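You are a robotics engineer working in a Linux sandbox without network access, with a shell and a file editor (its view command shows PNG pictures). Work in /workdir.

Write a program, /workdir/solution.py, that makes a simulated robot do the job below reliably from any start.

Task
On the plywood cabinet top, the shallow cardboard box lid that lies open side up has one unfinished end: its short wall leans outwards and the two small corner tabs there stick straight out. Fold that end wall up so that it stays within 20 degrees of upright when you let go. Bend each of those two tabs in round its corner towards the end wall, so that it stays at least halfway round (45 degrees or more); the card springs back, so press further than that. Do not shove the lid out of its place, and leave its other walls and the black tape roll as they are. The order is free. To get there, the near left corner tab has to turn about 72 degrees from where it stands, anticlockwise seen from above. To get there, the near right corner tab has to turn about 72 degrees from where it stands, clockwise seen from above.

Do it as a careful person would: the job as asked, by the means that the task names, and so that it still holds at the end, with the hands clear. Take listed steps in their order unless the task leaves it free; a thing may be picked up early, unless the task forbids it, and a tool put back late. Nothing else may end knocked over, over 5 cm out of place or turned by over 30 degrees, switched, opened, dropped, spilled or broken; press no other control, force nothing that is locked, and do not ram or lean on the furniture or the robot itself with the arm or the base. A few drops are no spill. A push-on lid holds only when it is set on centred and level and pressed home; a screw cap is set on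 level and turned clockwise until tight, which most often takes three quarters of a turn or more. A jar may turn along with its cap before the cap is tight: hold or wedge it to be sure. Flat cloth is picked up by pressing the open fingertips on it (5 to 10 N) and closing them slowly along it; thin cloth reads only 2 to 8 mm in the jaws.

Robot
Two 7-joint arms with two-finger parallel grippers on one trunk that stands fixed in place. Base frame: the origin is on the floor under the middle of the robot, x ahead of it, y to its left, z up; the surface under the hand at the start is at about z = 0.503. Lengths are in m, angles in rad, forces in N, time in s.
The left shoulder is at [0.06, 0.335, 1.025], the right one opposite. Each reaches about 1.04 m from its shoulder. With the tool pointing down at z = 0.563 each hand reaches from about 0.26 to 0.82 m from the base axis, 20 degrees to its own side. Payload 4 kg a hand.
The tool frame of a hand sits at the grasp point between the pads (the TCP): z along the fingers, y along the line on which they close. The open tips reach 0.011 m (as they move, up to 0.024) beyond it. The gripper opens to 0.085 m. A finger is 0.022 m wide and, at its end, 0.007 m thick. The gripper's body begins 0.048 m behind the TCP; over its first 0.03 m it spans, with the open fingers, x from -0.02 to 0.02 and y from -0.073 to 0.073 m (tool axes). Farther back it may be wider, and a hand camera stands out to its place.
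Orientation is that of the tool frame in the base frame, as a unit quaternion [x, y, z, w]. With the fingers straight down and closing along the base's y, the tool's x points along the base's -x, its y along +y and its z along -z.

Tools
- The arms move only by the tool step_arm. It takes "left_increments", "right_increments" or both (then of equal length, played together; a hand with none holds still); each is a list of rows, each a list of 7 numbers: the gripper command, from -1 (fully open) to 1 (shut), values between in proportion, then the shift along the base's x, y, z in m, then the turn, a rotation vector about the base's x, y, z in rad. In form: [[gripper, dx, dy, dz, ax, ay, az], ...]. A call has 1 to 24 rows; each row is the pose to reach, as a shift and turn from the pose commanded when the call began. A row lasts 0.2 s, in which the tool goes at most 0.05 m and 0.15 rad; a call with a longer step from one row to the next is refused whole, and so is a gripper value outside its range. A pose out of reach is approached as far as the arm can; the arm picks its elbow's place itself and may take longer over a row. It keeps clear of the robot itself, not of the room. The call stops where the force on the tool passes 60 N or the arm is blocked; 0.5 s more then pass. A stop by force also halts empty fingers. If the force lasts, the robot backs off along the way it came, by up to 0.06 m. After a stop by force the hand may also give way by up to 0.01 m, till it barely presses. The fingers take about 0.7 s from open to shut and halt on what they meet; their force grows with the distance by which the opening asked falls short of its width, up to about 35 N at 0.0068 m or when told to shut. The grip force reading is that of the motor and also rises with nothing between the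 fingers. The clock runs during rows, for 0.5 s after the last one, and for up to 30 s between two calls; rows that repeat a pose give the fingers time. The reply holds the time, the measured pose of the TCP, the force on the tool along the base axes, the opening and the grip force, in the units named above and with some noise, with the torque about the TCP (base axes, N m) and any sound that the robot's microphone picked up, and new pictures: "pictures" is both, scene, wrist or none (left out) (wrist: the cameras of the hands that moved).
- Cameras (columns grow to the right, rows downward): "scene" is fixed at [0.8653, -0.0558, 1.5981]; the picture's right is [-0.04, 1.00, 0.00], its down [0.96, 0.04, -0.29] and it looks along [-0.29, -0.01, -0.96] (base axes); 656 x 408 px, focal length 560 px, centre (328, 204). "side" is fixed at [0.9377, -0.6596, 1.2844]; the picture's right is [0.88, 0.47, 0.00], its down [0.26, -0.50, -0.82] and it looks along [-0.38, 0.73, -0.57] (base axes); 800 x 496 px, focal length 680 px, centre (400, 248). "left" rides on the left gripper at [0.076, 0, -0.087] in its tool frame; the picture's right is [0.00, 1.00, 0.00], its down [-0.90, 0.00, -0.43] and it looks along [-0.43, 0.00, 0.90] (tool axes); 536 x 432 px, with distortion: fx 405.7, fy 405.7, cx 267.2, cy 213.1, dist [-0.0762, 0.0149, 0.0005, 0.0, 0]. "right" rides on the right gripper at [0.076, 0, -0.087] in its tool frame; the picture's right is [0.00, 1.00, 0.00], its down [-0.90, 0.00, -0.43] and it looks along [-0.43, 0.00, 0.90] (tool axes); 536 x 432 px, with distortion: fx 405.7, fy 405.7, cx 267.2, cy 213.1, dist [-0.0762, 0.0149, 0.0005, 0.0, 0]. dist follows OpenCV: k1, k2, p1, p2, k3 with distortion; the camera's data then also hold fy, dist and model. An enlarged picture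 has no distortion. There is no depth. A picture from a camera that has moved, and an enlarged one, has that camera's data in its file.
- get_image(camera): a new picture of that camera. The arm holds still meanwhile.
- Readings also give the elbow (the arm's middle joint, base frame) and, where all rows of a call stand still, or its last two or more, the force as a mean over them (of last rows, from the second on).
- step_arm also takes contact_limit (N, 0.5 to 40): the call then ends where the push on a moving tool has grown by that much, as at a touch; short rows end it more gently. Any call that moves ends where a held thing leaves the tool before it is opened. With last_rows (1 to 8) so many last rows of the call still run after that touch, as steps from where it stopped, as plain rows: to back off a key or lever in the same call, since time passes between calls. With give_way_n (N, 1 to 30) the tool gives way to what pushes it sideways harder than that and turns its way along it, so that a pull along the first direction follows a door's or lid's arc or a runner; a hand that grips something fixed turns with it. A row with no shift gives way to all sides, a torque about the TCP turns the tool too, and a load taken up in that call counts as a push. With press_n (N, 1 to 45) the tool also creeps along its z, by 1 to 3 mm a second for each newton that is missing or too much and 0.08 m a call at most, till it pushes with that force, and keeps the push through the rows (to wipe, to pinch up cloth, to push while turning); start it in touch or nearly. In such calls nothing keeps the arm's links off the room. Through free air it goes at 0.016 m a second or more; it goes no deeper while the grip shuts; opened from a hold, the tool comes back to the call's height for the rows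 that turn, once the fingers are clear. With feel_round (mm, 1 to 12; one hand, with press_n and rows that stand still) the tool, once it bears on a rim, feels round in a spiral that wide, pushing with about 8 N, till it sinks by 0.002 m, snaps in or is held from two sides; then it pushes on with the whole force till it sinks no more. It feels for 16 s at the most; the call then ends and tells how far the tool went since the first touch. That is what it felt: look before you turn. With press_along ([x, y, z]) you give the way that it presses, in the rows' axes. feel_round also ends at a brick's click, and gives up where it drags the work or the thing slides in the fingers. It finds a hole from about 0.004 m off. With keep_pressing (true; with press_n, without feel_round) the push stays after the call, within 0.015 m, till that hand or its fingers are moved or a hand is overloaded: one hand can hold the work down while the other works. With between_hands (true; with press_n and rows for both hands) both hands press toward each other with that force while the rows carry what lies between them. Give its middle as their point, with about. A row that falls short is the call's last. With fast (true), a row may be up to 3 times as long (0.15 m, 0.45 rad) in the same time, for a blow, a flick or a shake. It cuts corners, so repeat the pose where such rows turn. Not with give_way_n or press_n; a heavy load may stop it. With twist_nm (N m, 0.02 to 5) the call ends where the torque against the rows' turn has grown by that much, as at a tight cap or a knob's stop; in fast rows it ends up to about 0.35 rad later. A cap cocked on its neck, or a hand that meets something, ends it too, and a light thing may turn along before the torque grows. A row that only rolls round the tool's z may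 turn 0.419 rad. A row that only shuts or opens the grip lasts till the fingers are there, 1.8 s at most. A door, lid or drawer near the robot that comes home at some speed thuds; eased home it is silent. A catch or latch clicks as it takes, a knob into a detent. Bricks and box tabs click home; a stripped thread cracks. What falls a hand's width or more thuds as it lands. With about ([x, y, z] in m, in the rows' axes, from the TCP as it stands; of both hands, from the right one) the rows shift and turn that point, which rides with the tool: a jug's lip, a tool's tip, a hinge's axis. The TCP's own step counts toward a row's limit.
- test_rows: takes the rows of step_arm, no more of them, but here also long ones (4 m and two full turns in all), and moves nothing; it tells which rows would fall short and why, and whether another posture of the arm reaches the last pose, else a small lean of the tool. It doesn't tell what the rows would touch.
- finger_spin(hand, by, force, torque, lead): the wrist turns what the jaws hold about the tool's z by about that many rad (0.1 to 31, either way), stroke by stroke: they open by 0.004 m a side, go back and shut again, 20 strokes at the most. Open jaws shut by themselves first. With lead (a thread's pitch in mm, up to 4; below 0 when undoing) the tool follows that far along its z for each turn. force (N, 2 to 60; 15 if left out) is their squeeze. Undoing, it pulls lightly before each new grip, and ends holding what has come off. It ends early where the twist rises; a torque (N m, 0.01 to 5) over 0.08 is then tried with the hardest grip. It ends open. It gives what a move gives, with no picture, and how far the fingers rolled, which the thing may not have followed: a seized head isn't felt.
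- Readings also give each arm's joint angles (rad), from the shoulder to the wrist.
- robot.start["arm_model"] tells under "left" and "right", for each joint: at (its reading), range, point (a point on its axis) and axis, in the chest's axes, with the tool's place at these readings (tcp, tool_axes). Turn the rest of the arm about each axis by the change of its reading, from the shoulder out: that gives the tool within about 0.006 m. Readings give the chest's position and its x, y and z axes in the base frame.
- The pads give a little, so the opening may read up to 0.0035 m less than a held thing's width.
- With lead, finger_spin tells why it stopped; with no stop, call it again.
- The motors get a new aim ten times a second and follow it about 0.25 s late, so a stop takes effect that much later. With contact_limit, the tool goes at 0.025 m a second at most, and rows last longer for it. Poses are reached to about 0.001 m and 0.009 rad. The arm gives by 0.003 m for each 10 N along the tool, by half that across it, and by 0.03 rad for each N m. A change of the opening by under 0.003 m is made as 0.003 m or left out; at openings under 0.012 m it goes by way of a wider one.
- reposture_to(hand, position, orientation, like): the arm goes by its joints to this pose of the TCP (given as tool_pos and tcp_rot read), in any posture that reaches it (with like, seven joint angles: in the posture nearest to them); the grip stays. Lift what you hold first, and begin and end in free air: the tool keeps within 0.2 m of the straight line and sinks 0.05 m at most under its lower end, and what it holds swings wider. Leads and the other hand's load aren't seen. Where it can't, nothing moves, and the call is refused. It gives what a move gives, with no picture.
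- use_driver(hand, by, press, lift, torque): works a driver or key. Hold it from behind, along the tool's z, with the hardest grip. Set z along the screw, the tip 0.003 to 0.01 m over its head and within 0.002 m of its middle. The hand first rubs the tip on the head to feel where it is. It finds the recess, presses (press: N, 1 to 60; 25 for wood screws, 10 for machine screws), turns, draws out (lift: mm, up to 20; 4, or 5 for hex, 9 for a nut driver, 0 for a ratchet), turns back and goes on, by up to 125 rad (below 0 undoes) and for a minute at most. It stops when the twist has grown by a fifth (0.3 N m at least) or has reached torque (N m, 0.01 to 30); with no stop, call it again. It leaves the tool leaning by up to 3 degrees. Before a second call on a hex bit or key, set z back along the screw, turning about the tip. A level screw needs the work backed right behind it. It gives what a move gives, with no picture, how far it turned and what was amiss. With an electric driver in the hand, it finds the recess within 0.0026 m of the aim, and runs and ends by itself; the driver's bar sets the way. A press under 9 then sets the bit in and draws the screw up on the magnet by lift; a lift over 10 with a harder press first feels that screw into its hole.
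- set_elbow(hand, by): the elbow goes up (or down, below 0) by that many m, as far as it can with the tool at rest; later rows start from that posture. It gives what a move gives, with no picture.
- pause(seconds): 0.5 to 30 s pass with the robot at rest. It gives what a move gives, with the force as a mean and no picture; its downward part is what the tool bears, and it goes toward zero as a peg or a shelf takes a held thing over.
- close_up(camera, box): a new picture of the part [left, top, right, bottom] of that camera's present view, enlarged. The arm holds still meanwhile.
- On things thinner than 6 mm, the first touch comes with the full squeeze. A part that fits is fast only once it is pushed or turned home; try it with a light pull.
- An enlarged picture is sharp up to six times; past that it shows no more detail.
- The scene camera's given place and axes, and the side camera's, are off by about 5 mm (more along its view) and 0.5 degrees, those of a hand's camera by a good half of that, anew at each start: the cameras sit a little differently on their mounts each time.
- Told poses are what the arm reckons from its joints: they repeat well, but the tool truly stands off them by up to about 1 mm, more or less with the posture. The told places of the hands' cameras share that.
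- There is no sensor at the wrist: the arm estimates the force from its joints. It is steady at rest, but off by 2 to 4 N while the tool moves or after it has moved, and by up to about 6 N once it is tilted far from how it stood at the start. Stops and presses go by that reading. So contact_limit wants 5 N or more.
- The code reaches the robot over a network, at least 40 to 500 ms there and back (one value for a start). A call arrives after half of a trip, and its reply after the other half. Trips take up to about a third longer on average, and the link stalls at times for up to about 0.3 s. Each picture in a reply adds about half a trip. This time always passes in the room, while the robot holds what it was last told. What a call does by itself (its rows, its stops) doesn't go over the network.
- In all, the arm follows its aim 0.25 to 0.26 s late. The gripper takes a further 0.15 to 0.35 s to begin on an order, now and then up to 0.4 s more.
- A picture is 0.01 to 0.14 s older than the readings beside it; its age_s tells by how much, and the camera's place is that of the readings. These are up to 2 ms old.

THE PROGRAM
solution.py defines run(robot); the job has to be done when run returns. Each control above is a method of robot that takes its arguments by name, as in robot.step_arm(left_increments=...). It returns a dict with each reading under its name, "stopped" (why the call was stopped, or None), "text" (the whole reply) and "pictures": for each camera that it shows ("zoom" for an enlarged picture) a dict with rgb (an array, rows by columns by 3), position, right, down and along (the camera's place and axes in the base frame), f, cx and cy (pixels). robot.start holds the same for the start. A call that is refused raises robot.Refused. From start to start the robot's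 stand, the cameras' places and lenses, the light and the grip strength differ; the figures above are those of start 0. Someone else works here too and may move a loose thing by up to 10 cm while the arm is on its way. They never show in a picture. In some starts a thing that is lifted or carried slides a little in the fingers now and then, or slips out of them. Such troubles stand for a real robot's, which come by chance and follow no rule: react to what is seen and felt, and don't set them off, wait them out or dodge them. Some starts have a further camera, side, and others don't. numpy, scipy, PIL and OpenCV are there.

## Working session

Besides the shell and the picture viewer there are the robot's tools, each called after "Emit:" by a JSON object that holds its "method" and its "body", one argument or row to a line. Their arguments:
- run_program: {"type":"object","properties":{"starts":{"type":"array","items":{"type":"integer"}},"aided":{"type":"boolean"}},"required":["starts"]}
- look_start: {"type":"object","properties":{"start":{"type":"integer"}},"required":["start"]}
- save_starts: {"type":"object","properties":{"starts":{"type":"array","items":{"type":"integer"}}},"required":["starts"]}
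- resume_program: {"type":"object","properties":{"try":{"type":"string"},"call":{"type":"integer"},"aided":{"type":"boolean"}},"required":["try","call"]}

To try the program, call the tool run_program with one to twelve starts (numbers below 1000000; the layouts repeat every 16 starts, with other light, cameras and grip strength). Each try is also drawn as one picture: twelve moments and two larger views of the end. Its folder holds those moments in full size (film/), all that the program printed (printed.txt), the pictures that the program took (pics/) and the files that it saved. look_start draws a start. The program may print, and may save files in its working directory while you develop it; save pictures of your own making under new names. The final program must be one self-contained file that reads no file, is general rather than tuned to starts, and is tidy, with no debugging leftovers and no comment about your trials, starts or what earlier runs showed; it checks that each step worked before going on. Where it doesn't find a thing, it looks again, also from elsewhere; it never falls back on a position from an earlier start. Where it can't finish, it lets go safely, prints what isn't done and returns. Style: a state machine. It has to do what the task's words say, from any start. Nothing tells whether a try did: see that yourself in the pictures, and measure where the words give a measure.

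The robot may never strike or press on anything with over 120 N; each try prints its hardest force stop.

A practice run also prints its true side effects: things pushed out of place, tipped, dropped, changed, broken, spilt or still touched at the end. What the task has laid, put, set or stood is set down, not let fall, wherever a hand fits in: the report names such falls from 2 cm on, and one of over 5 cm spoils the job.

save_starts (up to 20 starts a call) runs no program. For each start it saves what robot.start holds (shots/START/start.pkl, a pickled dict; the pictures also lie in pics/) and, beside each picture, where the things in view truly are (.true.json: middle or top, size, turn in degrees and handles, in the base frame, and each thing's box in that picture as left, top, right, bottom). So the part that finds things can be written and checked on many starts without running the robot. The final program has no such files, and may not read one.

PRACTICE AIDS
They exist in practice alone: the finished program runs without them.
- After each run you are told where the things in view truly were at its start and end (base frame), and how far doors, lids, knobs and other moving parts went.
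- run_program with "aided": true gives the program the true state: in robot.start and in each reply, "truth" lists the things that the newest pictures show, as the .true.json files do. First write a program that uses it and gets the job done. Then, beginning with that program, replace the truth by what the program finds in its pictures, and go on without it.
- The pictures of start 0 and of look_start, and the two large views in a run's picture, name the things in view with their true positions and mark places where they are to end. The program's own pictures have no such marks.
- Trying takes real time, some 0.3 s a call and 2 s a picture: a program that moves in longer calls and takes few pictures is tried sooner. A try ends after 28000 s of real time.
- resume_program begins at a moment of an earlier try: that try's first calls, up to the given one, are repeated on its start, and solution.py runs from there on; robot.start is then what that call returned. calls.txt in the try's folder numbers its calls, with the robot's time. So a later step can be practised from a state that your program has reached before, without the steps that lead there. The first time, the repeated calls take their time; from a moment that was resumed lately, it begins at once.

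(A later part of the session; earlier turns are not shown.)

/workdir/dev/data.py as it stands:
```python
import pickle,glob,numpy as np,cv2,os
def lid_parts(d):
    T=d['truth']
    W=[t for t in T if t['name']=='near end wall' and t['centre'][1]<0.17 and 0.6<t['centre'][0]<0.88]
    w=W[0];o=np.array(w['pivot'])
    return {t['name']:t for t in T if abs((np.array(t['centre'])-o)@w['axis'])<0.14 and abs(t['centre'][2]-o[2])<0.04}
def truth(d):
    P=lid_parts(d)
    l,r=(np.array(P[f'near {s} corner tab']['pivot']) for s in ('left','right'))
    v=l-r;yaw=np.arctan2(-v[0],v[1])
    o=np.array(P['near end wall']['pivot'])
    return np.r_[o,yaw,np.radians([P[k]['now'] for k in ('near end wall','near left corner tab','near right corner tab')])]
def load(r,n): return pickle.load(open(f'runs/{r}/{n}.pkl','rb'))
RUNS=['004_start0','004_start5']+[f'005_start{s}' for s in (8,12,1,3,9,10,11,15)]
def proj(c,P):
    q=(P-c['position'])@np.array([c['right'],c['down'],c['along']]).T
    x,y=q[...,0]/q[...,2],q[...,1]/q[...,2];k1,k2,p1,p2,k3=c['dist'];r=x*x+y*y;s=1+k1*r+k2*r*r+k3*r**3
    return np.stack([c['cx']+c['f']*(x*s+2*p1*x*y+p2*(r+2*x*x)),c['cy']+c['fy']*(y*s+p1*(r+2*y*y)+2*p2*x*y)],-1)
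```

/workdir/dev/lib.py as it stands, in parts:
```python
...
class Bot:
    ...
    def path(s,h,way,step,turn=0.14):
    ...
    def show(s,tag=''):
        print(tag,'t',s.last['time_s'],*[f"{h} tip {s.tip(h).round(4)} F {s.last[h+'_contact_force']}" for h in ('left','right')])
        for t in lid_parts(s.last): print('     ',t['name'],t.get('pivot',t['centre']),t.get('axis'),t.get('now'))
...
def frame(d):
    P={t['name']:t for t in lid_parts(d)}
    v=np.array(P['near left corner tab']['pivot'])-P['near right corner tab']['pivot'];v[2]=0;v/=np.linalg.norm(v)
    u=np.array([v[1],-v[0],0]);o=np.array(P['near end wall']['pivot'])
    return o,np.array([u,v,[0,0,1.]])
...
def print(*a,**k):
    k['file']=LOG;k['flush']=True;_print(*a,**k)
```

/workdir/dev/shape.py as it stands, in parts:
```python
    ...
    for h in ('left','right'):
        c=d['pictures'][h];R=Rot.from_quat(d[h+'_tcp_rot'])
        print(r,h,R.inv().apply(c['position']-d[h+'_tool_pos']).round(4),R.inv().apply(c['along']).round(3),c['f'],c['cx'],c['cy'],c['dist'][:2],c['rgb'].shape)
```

View /workdir/dev/t.png

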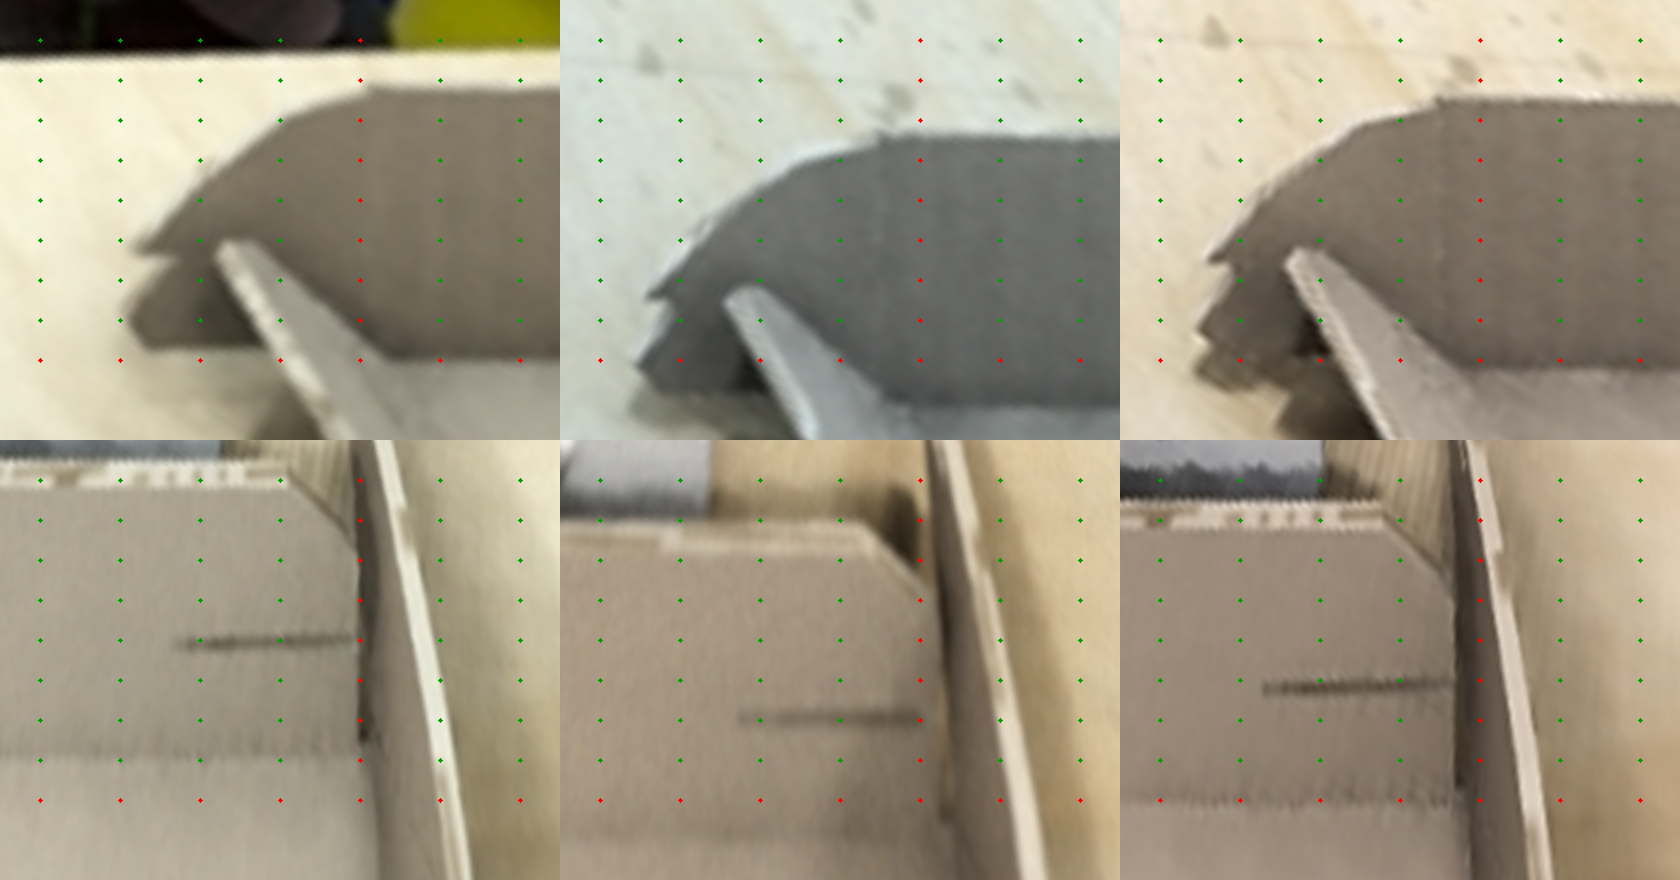

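```bash
cd /workdir
cat > dev/pads.py <<'E'
import sys;sys.path.insert(0,'dev')
from data import *
out=[]
for r in RUNS[:9]:
    d=load(r,'v0')
    for h in ('left','right'): out.append((255*(d['pictures'][h]['rgb'][250:]/255.)**0.6).astype(np.uint8))
cv2.imwrite('dev/t.png',np.vstack([np.hstack(out[i:i+3]) for i in range(0,18,3)])[...,::-1])
im=(255*(load('005_start12','v0')['pictures']['left']['rgb'][250:]/255.)**0.6).astype(np.uint8)
im=cv2.resize(np.hstack([im[:,:150],im[:,386:]]),None,fx=5,fy=5,interpolation=cv2.INTER_CUBIC)
cv2.imwrite('dev/t2.png',im[...,::-1])
E
python3 dev/pads.py
```

```text
(no output)
```

View /workdir/dev/t.png

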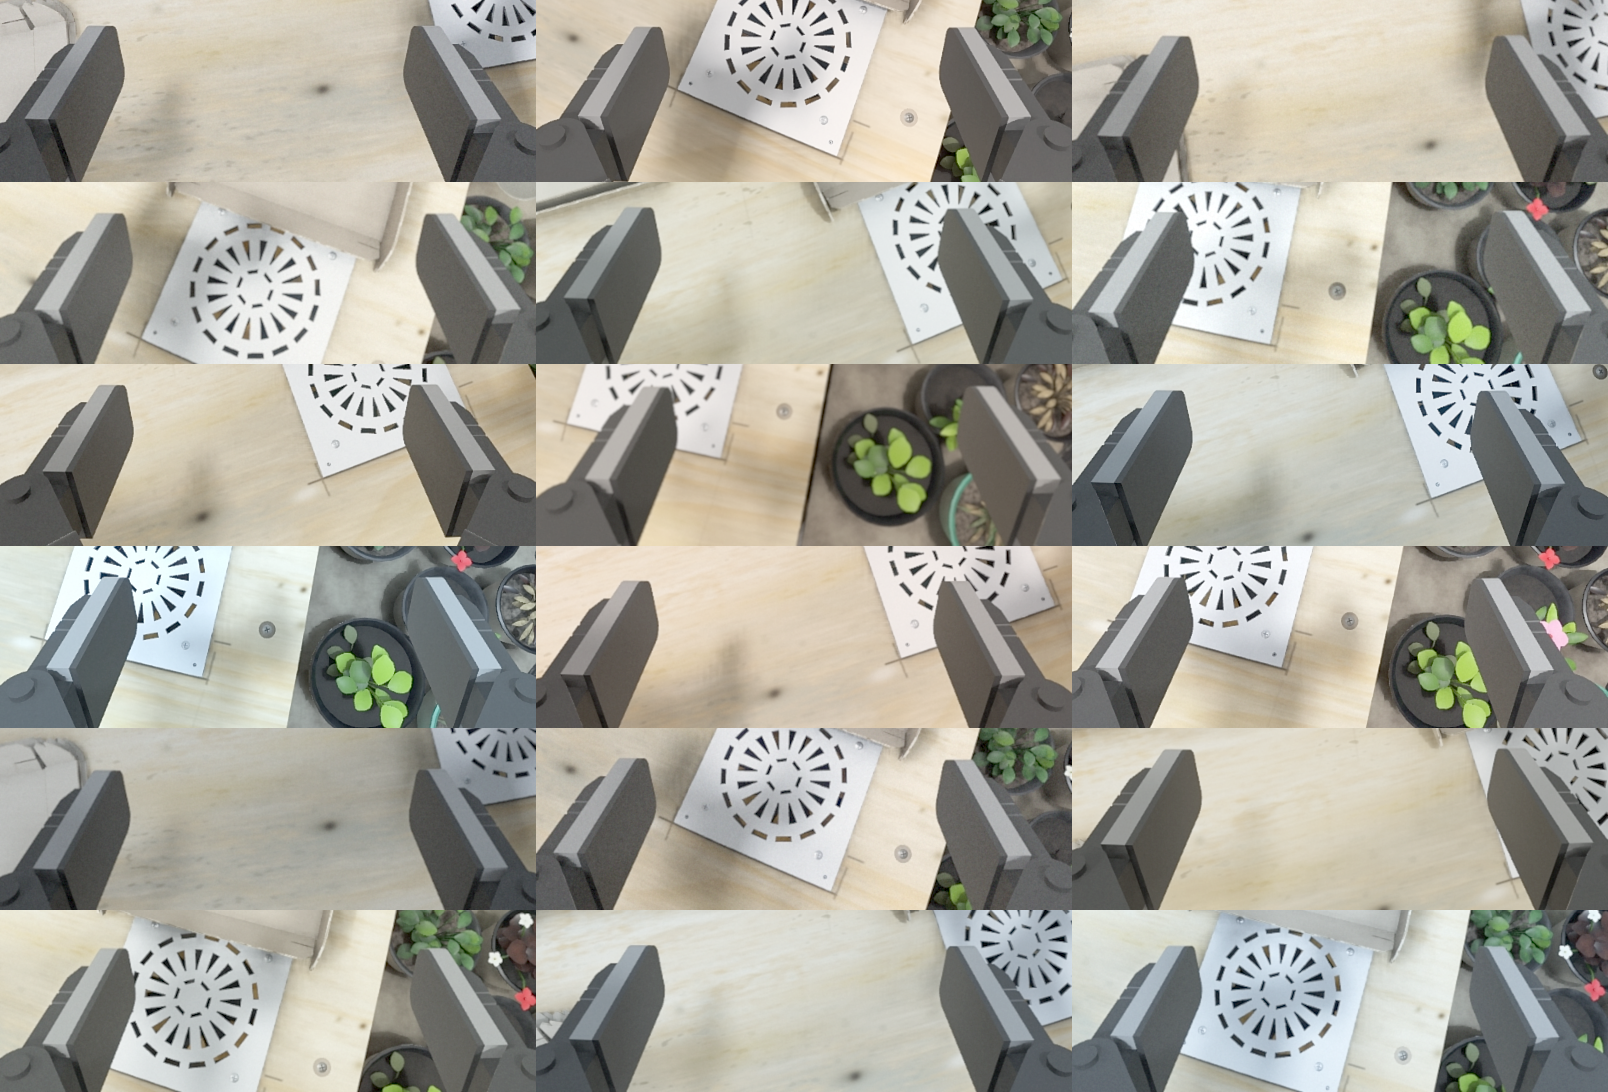

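View /workdir/dev/t2.png

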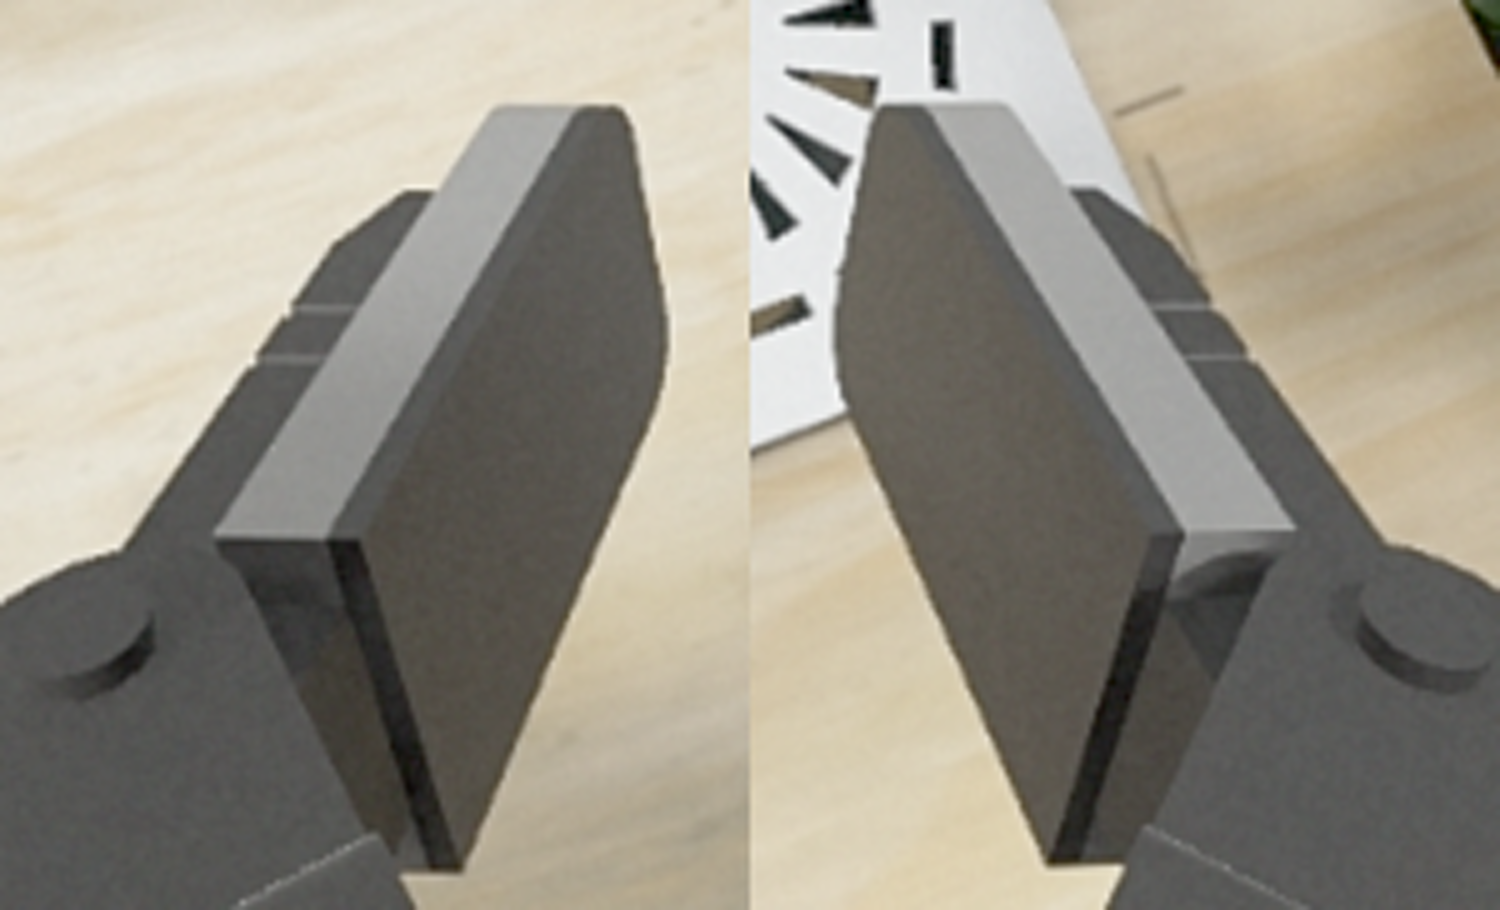

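```bash
cd /workdir && cat > dev/vision.py <<'E'
"""Fold up the end wall of a cardboard lid and bend its two corner tabs in.

The hand cameras are calibrated on their own finger pads, a model of the lid is
fitted to the cut edges in their pictures, and the shut fingertips do the folding.
The lid is measured again after every stroke.

Lid frame: origin in the middle of the end wall's crease, u into the lid, v to the
left, w up. The wall's angle is 0 when flat and 90 degrees when upright; a tab's is
0 when it sticks straight out and 90 degrees when it lies against the end wall.
"""
from collections import Counter, namedtuple

import cv2
import numpy as np
from scipy.spatial.transform import Rotation

DEG = np.pi / 180
SIDES = {"left": 1, "right": -1}

# The lid (m).
LENGTH, HALF_WIDTH, HEIGHT, CARD = 0.315, 0.1137, 0.035, 0.0022
SIDE_LEAN = 7.6 * DEG
TAB_HINGE = -0.0025
TAB_SHAPE = [(0.002, 0.0335), (0.010, 0.031), (0.020, 0.023), (0.028, 0.014),
             (0.030, 0.006), (0.0275, 0.0025), (0.004, 0.0025)]

# A finger pad, in the tool frame (m).
TIP = 0.024
PAD_HALF = 0.011
PAD_START, PAD_END = -0.0265, 0.011
PAD_STRIP = (0.0012, 0.0058)


# ---------------------------------------------------------------- pictures

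class View:
    """A hand camera's picture, reduced to its brightness slopes."""

    def __init__(self, reply, hand, mount):
        self.camera = camera = reply["pictures"][hand]
        self.axes = np.array([camera["right"], camera["down"], camera["along"]])
        self.place = np.array(camera["position"])
        self.mount = mount
        self.fingers_open = reply[hand + "_gripper_width"] > 0.04
        grey = np.log(np.float32(camera["rgb"]).mean(axis=2) + 12)
        self.slope = np.dstack(np.gradient(cv2.GaussianBlur(grey, (0, 0), 0.9))[::-1])

    def project(self, points):
        """Pixels of base-frame points, and whether they show clear of the fingers."""
        local = (points - self.place) @ self.axes.T - self.mount[:3]
        local = local @ Rotation.from_rotvec(self.mount[3:]).as_matrix()
        x, y = (local[..., i] / np.maximum(local[..., 2], 0.01) for i in (0, 1))
        camera = self.camera
        k1, k2, p1, p2, k3 = camera.get("dist", np.zeros(5))
        r2 = x * x + y * y
        radial = 1 + r2 * (k1 + r2 * (k2 + r2 * k3))
        column = camera["cx"] + camera["f"] * (x * radial + 2 * p1 * x * y + p2 * (r2 + 2 * x * x))
        row = camera["cy"] + camera.get("fy", camera["f"]) * (
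            y * radial + 2 * p2 * x * y + p1 * (r2 + 2 * y * y))
        rows, columns = self.slope.shape[:2]
        inside = (column > 3) & (column < columns - 4) & (row > 3) & (row < rows - 4)
        hidden = (np.abs(x) > 0.28) & (y > 0.12) if self.fingers_open else y > 0.07
        return np.stack([column, row], axis=-1), inside & ~hidden

    def trace(self, points, along, brighter):
        """Edge points as pixels, their normals towards the brighter side, and which show."""
        pixels, shown = self.project(np.array([points, points + 1e-4 * along, points + 1e-4 * brighter]))
        normals = (pixels[1] - pixels[0])[:, ::-1] * [1, -1]
        normals *= np.sign(np.sum(normals * (pixels[2] - pixels[0]), axis=1, keepdims=True))
        return pixels[0], unit(normals), shown[0]

    def slope_at(self, pixels):
        return cv2.remap(self.slope, np.float32(pixels), None, cv2.INTER_LINEAR)

    def find_edges(self, pixels, normals, reach):
        """Offset to the best rising edge within reach of each pixel, and its strength (0 to 1)."""
        offsets = np.arange(-reach - 0.25, reach + 0.3, 0.25)
        rise = np.sum(self.slope_at(pixels[:, None] + offsets[:, None] * normals[:, None])
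                      * normals[:, None], axis=2)
        rise = cv2.GaussianBlur(rise, (9, 1), 2, borderType=cv2.BORDER_REPLICATE)
        middle = rise[:, 1:-1]
        peaks = (middle >= rise[:, :-2]) & (middle >= rise[:, 2:]) & (middle > 0.008)
        strength = np.tanh(middle / 0.03) * peaks
        best = np.argmax(strength * np.exp(-(offsets[1:-1] / reach) ** 2), axis=1)
        return offsets[1:-1][best], strength[np.arange(len(best)), best]


def unit(vectors):
    return vectors / np.maximum(np.linalg.norm(vectors, axis=-1, keepdims=True), 1e-12)


def support(edges, views, state, reach=1.5):
    """How well the pictures bear out each edge point that they show, from 0 to 1."""
    found = []
    for view in views:
        pixels, normals, shown = edges(view, state)
        found.append(view.find_edges(pixels, normals, reach)[1][shown])
    return np.concatenate(found)


def align(edges, views, guess, spread, reaches):
    """Pull a model's edges onto the pictures' by robust Gauss-Newton steps.

    edges(view, state) draws the model; spread is how far each value may be from the guess.
    """
    guess, spread = np.asarray(guess, float), np.asarray(spread, float)
    change = np.zeros(len(guess))
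    for reach in reaches:
        state = guess + change * spread
        slopes, misses, weights = [], [], []
        for view in views:
            pixels, normals, shown = edges(view, state)
            offsets, strength = view.find_edges(pixels, normals, reach)
            slopes.append(np.stack([np.sum((edges(view, state + 1e-3 * nudge)[0] - pixels) * normals, axis=1)
                                    for nudge in np.diag(spread)], axis=1) / 1e-3)
            misses.append(offsets)
            weights.append(strength * shown)
        slopes, misses, weights = map(np.concatenate, (slopes, misses, weights))
        step = np.zeros(len(guess))
        for _ in range(5):
            trust = weights / (1 + ((misses - slopes @ step) / (0.35 * reach)) ** 2) ** 2
            step = np.linalg.solve((slopes.T * trust) @ slopes + np.eye(len(guess)),
                                   (slopes.T * trust) @ misses - change)
        change += step
    return guess + change * spread


# ---------------------------------------------------------------- camera mounts

def pad_points(opening):
    """Edges of the open finger pads in the tool frame: points, directions, brighter sides."""
    inner, outer = PAD_STRIP
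    straight = PAD_END - 0.005
    lines = [((PAD_HALF, inner, PAD_START), (PAD_HALF, inner, straight), (0, 1, 0), 14),
             ((PAD_HALF, outer, PAD_START), (PAD_HALF, outer, straight - 0.007), (0, -1, 0), 12),
             ((PAD_HALF, inner, PAD_START), (PAD_HALF, outer, PAD_START), (0, 0, 1), 4),
             ((PAD_HALF - 0.0008, 0, PAD_END - 0.002), (PAD_HALF - 0.0008, outer, PAD_END - 0.002), (0, 0, 1), 6),
             ((0.006, 0, PAD_END), (-0.006, 0, PAD_END), (0, 0, 1), 8),
             ((-PAD_HALF, 0, PAD_START), (-PAD_HALF, 0, straight), (-1, 0, 0), 12)]
    samples = []
    for start, end, brighter, count in lines:
        along = np.subtract(end, start)
        for share in np.linspace(0.15, 0.85, count):
            sample = np.array([start + share * along + (0, opening / 2, 0), unit(along), brighter])
            samples += [sample, sample * (1, -1, 1)]
    return np.swapaxes(samples, 0, 1)


def calibrate(reply, hand):
    """How a hand's camera sits off its told place (shift, turn), or None if its pads don't show."""
    view = View(reply, hand, np.zeros(6))
    tool = Rotation.from_quat(reply[hand + "_tcp_rot"])
    points, along, brighter = map(tool.apply, pad_points(reply[hand + "_gripper_width"]))
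    points += reply[hand + "_tool_pos"]

    def edges(view, mount):
        view.mount = mount
        return *view.trace(points, along, brighter)[:2], np.ones(len(points), bool)

    shifts = np.mgrid[-3:4, -3:4, -3:4].reshape(3, -1).T * (0.002, 0.002, 0.003)
    guesses = sorted(np.pad(shifts, ((0, 0), (0, 3))), key=lambda mount: -support(edges, [view], mount, 4).sum())
    fits = [align(edges, [view], guess, [0.005] * 3 + [0.15 * DEG] * 3, (6, 4, 3, 2, 2)) for guess in guesses[:8]]
    mount = max(fits, key=lambda mount: support(edges, [view], mount, 1).sum())
    return mount if support(edges, [view], mount).mean() > 0.5 else None


# ---------------------------------------------------------------- the lid

class Lid(namedtuple("Lid", "x y z yaw wall left right")):
    """The lid's pose, and the angles of its end wall and of its two tabs."""

    def axes(self):
        cos, sin = np.cos(self.yaw), np.sin(self.yaw)
        return np.array([[cos, sin, 0], [-sin, cos, 0], [0, 0, 1]])

    def place(self, points):
        """Lid-frame points in the base frame."""
        return self[:3] + np.asarray(points) @ self.axes()


def outline(corners, spacing):
    """Points along a clockwise outline in a panel's plane, and the direction at each."""
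    points, directions = [], []
    for start, end in zip(np.array(corners), np.array(corners[1:])):
        count = max(1, round(np.linalg.norm(end - start) / spacing))
        points += [start + (end - start) * (i + 0.5) / count for i in range(count)]
        directions += [unit(end - start)] * count
    return np.array(points), np.array(directions)


SIDE_RIM = outline([(0, HEIGHT), (LENGTH, HEIGHT)], 0.004)
END_RIM = outline([(0.012 - HALF_WIDTH, HEIGHT), (HALF_WIDTH - 0.012, HEIGHT)], 0.004)
TAB_RIM = outline(TAB_SHAPE, 0.002)


def tab_frame(side, angle):
    """Foot of a tab's hinge and the tab's axes (to its free end, up, outwards) in the lid frame."""
    up = np.array([0, side * np.sin(SIDE_LEAN), np.cos(SIDE_LEAN)])
    out = np.array([0, side * np.cos(SIDE_LEAN), -np.sin(SIDE_LEAN)])
    ahead = np.array([-1, 0, 0])
    cos, sin = np.cos(angle), np.sin(angle)
    return np.array([TAB_HINGE, side * HALF_WIDTH, 0]), np.array([cos * ahead - sin * out, up, cos * out + sin * ahead])


def panels(lid):
    """Each piece of card by name: its rim, origin and axes (along, up, outwards) in the lid frame."""
    cos, sin = np.cos(lid.wall), np.sin(lid.wall)
    pieces = {"wall": (END_RIM, np.zeros(3), np.array([[0, 1, 0], [-cos, 0, sin], [-sin, 0, -cos]])),
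              "far wall": (END_RIM, np.array([LENGTH, 0, 0]), np.array([[0, 1, 0], [0, 0, 1], [1, 0, 0]]))}
    for hand, side in SIDES.items():
        foot, axes = tab_frame(side, 0)
        pieces[hand + " wall"] = (SIDE_RIM, foot, axes * [[-1], [1], [1]])
        pieces[hand] = (TAB_RIM, *tab_frame(side, getattr(lid, hand)))
    return pieces


def lid_edges(*names):
    """The edge model of the named panels (of all, if none is named).

    The card's cut edge is brighter than its faces. That shows along the face that
    looks at the camera, and along a wall's inner face also against the lid's floor.
    """
    def edges(view, state):
        lid = Lid(*state)
        samples = []
        for name, ((spots, directions), origin, axes) in panels(lid).items():
            if names and name not in names:
                continue
            axes = axes @ lid.axes()
            middle = lid.place(origin) + spots @ axes[:2]
            along, off_card = directions @ axes[:2], (directions[:, ::-1] * [-1, 1]) @ axes[:2]
            sight = unit(view.place - middle)
            cut_shows = np.sum(sight * off_card, axis=1) > 0
            for face in (-1, 1):
                normal = face * axes[2]
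                face_shows = sight @ normal > 0.06
                usable = face_shows | (cut_shows & (face < 0) & name.endswith("wall"))
                brighter = np.where(face_shows[:, None], off_card, -normal)
                samples.append((middle + normal * CARD / 2, along, brighter, usable))
        points, along, brighter, usable = map(np.concatenate, zip(*samples))
        pixels, normals, shown = view.trace(points, along, brighter)
        return pixels, normals, shown & usable
    return edges
E
cat > dev/t1.py <<'E'
import sys,time;sys.path.insert(0,'dev')
from data import *
import vision as V
from vision import *
np.set_printoptions(precision=1,suppress=True,linewidth=150)
def draw(view,edges,state,k=2):
    im=cv2.resize(view.camera['rgb'],None,fx=k,fy=k,interpolation=cv2.INTER_CUBIC)
    px,n,ok=edges(view,state);o,s=view.find_edges(px,n,1.5)
    for p,q in zip(px[ok],s[ok]): cv2.circle(im,tuple(np.round(((p+.5)*k-.5)*16).astype(int).tolist()),18,(0,255,0) if q>.4 else (255,0,0),-1,cv2.LINE_AA,4)
    return im
def pad_edges(reply,hand):
    tool = Rotation.from_quat(reply[hand + "_tcp_rot"])
    points, along, brighter = map(tool.apply, V.pad_points(reply[hand + "_gripper_width"]))
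    points += reply[hand + "_tool_pos"]
    def edges(view, mount):
        view.mount = mount
        return *view.trace(points, along, brighter)[:2], np.ones(len(points), bool)
    return edges
if __name__=='__main__':
    M=[];out=[];E=[];E0=[];O=[];MM={}
    for r in RUNS:
        d=load(r,'v0');m={}
        for h in SIDES:
            t=time.time();m[h]=calibrate(d,h);e=pad_edges(d,h);v=View(d,h,m[h])
            print(r,h,m[h][:3]*1e3,m[h][3:]/DEG,support(e,[v],m[h]).mean().round(2),round(time.time()-t,2));M.append(m[h])
            px,n,ok=e(v,m[h]);o,s=v.find_edges(px,n,3);O.append(np.where(s>.4,o,np.nan))
            out.append(draw(v,e,m[h])[520:])
        MM[r]=m
        t=truth(load(r,'v1'))
        for mm,EE in ((m,E),({h:np.zeros(6) for h in SIDES},E0)):
            views=[View(load(r,n),h,mm[h]) for n in ('v1','v3') for h in SIDES]
            f=align(lid_edges(),views,t,[.01]*3+[3*DEG]+[10*DEG]*3,(10,6,4,3,2,2))
            EE.append(np.r_[(f-t)[:3]*1e3,(f-t)[3:]/DEG,support(lid_edges(),views,f).mean()*100])
    pickle.dump(MM,open('dev/mounts.pkl','wb'))
    M=np.array(M);print('mount mean',M.mean(0)*1e3,'sd',M.std(0)*1e3)
    o=np.nanmean(O,0);i=0
    for n in (14,12,4,6,8,12): print(o[i:i+2*n].reshape(-1,2).mean(1));i+=2*n
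    for EE in (E,E0): print(np.array(EE));print(np.mean(EE,0),np.std(EE,0))
    cv2.imwrite('dev/t.png',np.vstack(out[4:8])[...,::-1])
E
python3 dev/t1.py
```

```text
004_start0 left [1.8 1.6 2.1] [-0.   0.   0.1] 0.7 0.14
004_start0 right [-0.1 -1.  -2.5] [-0. -0.  0.] 0.65 0.14
004_start5 left [-0.1 -0.1  5.3] [0.  0.1 0.1] 0.67 0.14
004_start5 right [-2.1 -0.9  3.6] [0. 0. 0.] 0.65 0.14
005_start8 left [1.8 2.1 0.6] [ 0.  -0.  -0.1] 0.67 0.14
005_start8 right [-0.3 -0.2  6.7] [ 0.  0. -0.] 0.52 0.14
005_start12 left [ 0.7  2.6 -3. ] [0.  0.1 0.1] 0.71 0.14
005_start12 right [-3.9  0.9  1. ] [ 0.  -0.  -0.1] 0.58 0.14
005_start1 left [3.5 1.7 1.8] [ 0. -0. -0.] 0.67 0.14Traceback (most recent call last):
  File "/workdir/dev/t1.py", line 25, in <module>
    print(r,h,m[h][:3]*1e3,m[h][3:]/DEG,support(e,[v],m[h]).mean().round(2),round(time.time()-t,2));M.append(m[h])
              ~~~~^^^^
TypeError: 'NoneType' object is not subscriptable
```

View /workdir/dev/t.png

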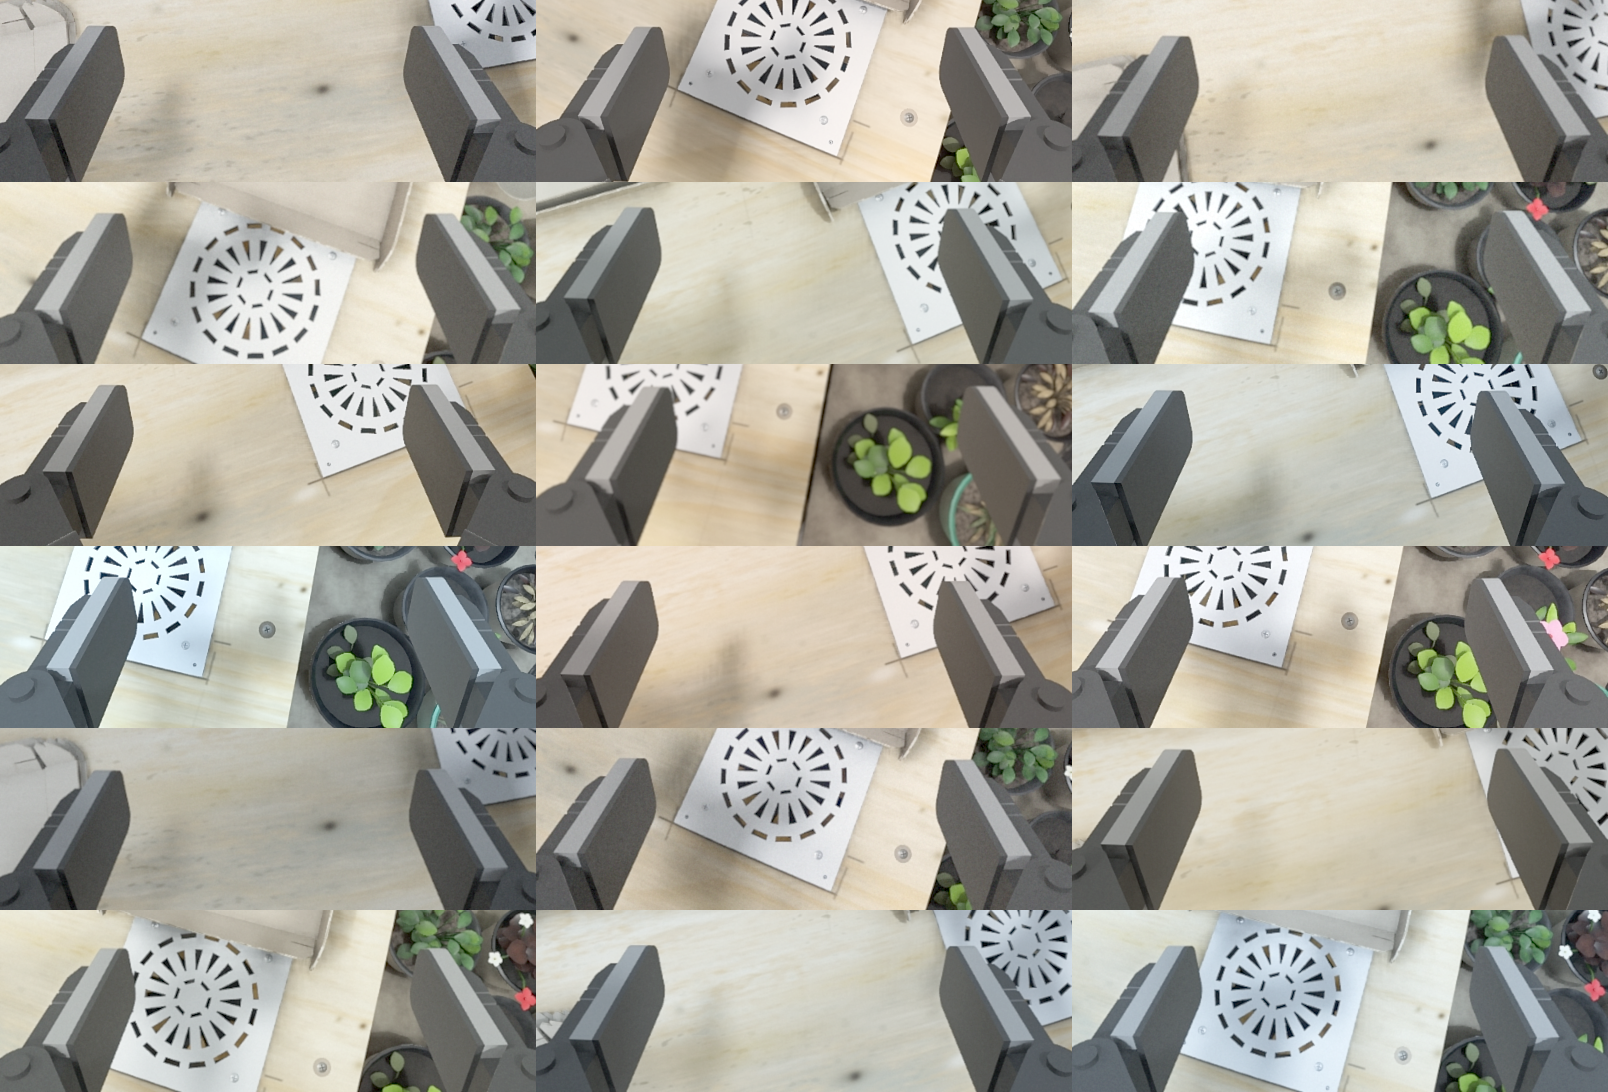

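```bash
cd /workdir && sed -i 's/PAD_STRIP = (0.0012, 0.0058)/PAD_STRIP = (0.0014, 0.0065)/; s/mount).mean() > 0.5 else/mount).mean() > 0.4 else/' dev/vision.py && python3 dev/t1.py
```

```text
004_start0 left [1.8 1.5 1.9] [-0.   0.   0.1] 0.95 0.15
004_start0 right [-0.1 -1.2 -2.7] [ 0. -0. -0.] 0.9 0.14
004_start5 left [-0.1 -0.1  5.1] [0.  0.1 0.2] 0.9 0.14
004_start5 right [-2.2 -1.1  3.6] [0.  0.1 0. ] 0.94 0.14
005_start8 left [1.9 2.  0.4] [ 0.1 -0.  -0. ] 0.93 0.14
005_start8 right [-0.3 -0.3  6.5] [0. 0. 0.] 0.75 0.14
005_start12 left [ 0.7  2.5 -3.2] [0.1 0.1 0.1] 0.97 0.14
005_start12 right [-3.9  0.8  0.9] [ 0.  -0.  -0.1] 0.83 0.14
005_start1 left [3.5 1.4 1.8] [ 0. -0. -0.] 0.95 0.14
005_start1 right [-1.2 -2.1 -2.5] [ 0.  -0.1 -0.1] 0.73 0.14
005_start3 left [ 3.4 -1.  -0.1] [ 0.  0. -0.] 0.97 0.14
005_start3 right [ 3.6 -1.9 -2.1] [ 0.  -0.  -0.1] 0.76 0.14
005_start9 left [ 0.5 -2.6  1.7] [0.  0.  0.1] 0.93 0.15
005_start9 right [ 2.6 -1.4  2.2] [-0.  -0.1 -0.2] 0.89 0.15
005_start10 left [-0.3  3.6  4.4] [0.  0.1 0.2] 0.99 0.13
005_start10 right [-1.4 -4.1 -0.4] [-0.  0. -0.] 0.77 0.13
005_start11 left [ 1.5 -0.9  0.1] [ 0.1 -0.1 -0.1] 1.0 0.13
005_start11 right [ 1.1 -3.8 -3.7] [ 0.  0. -0.] 0.79 0.13
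005_start15 left [ 2.9 -0.8  3.8] [0.  0.1 0.1] 0.93 0.13
005_start15 right [ 0.4  1.3 -2.1] [-0.   0.1  0.2] 0.87 0.13
mount mean [ 0.7 -0.4  0.8  0.4  0.3  0.3] sd [2.  2.  2.9 0.4 1.  1.7]
[-0.1 -0.1 -0.1 -0.1 -0.1 -0.1 -0.1 -0.1 -0.1 -0.1 -0.1 -0.1 -0.1 -0.1]
[-0.  -0.  -0.  -0.  -0.  -0.1 -0.1  0.  -0.1 -0.1 -0.1 -0.1]
[ 0.4 -0.3 -0.6  0.2]
[-0.8 -1.3 -1.  -0.3 -0.2 -0.2]
[0.1 0.  0.1 0.2 0.2 0.1 0.1 0.2]
[-0.  -0.  -0.1 -0.1 -0.2 -0.1 -0.2 -0.2 -0.2 -0.2 -0.2 -0.2]
[[ 0.5  1.1  1.6  0.   0.3  1.7 -0.6 74.4]
 [-0.   0.6 -3.3 -0.2  2.4  0.3 -4.  50.3]
 [-0.1  0.2 -0.7  0.1  1.6 -0.7 -0.3 81.3]
 [-1.1  0.4 -0.3  0.3  2.3 -0.7 -1.  72.2]
 [-1.2  0.2 -0.9 -0.   3.6 -0.5 -2.4 78.3]
 [-1.4  0.4 -1.  -0.2  2.9 -0.4 -1.2 69.5]
 [-1.7  0.4 -1.6  0.   5.9 -0.   0.7 70.6]
 [-1.3  0.   0.9  0.1  2.4  0.1 -0.  82.8]
 [-3.9 -0.7 -1.6 -0.1  5.2 -0.7 -0.4 68.1]
 [-0.2  0.6 -0.1 -0.1  2.1 -0.9 -1.5 76. ]]
[-1.   0.3 -0.7 -0.   2.9 -0.2 -1.1 72.4] [1.2 0.4 1.3 0.2 1.6 0.7 1.3 8.7]
[[ -0.6   0.9  -0.4   0.1  -1.4  -1.6  -0.7  63.6]
 [ -1.    1.3  -3.3   0.1   3.6  -0.3 -10.8  43.7]
 [  2.4   0.7  -0.6   0.1  -3.1  -3.   -4.8  61.5]
 [  3.6   0.7  -0.9   0.3 -11.1  -1.6  -6.5  50.5]
 [ -4.7  -0.7  -8.   -0.1   9.4  -4.1  -1.6  54. ]
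 [ -5.8   2.3  -4.5  -0.1  15.4  11.6   0.9  56.7]
 [ -3.3   1.8  -4.1   0.2   7.2  -1.8   1.8  61.1]
 [ -1.8  -2.8  -2.1   0.1   1.8  -6.6  -0.2  61.4]
 [ -5.6  -0.8  -6.4  -0.2  12.7  -2.   -2.   56.1]
 [ -1.2   1.6   0.3   0.5   4.1   6.1   0.6  54.3]]
[-1.8  0.5 -3.   0.1  3.9 -0.3 -2.3 56.3] [3.  1.4 2.6 0.2 7.5 5.  3.7 5.8]
```

```bash
cd /workdir && cat > dev/t2.py <<'E'
import sys;sys.path.insert(0,'dev')
from t1 import *
MM=pickle.load(open('dev/mounts.pkl','rb'))
r=sys.argv[1];names=sys.argv[2:]
t=truth(load(r,names[0]))
views=[View(load(r,n),h,MM[r][h]) for n in names for h in SIDES]
print([v.camera['age_s'] for v in views])
f=align(lid_edges(),views,t,[.01]*3+[3*DEG]+[10*DEG]*3,(10,6,4,3,2,2))
out=[draw(v,lid_edges(),f,1.8)[:470] for v in views]
cv2.imwrite('dev/t.png',np.vstack([np.hstack(out[i:i+2]) for i in range(0,len(out),2)])[...,::-1])
E
python3 dev/t2.py 004_start5 v1 v3
```

```text
[0.014, 0.044, 0.027, 0.024]
```

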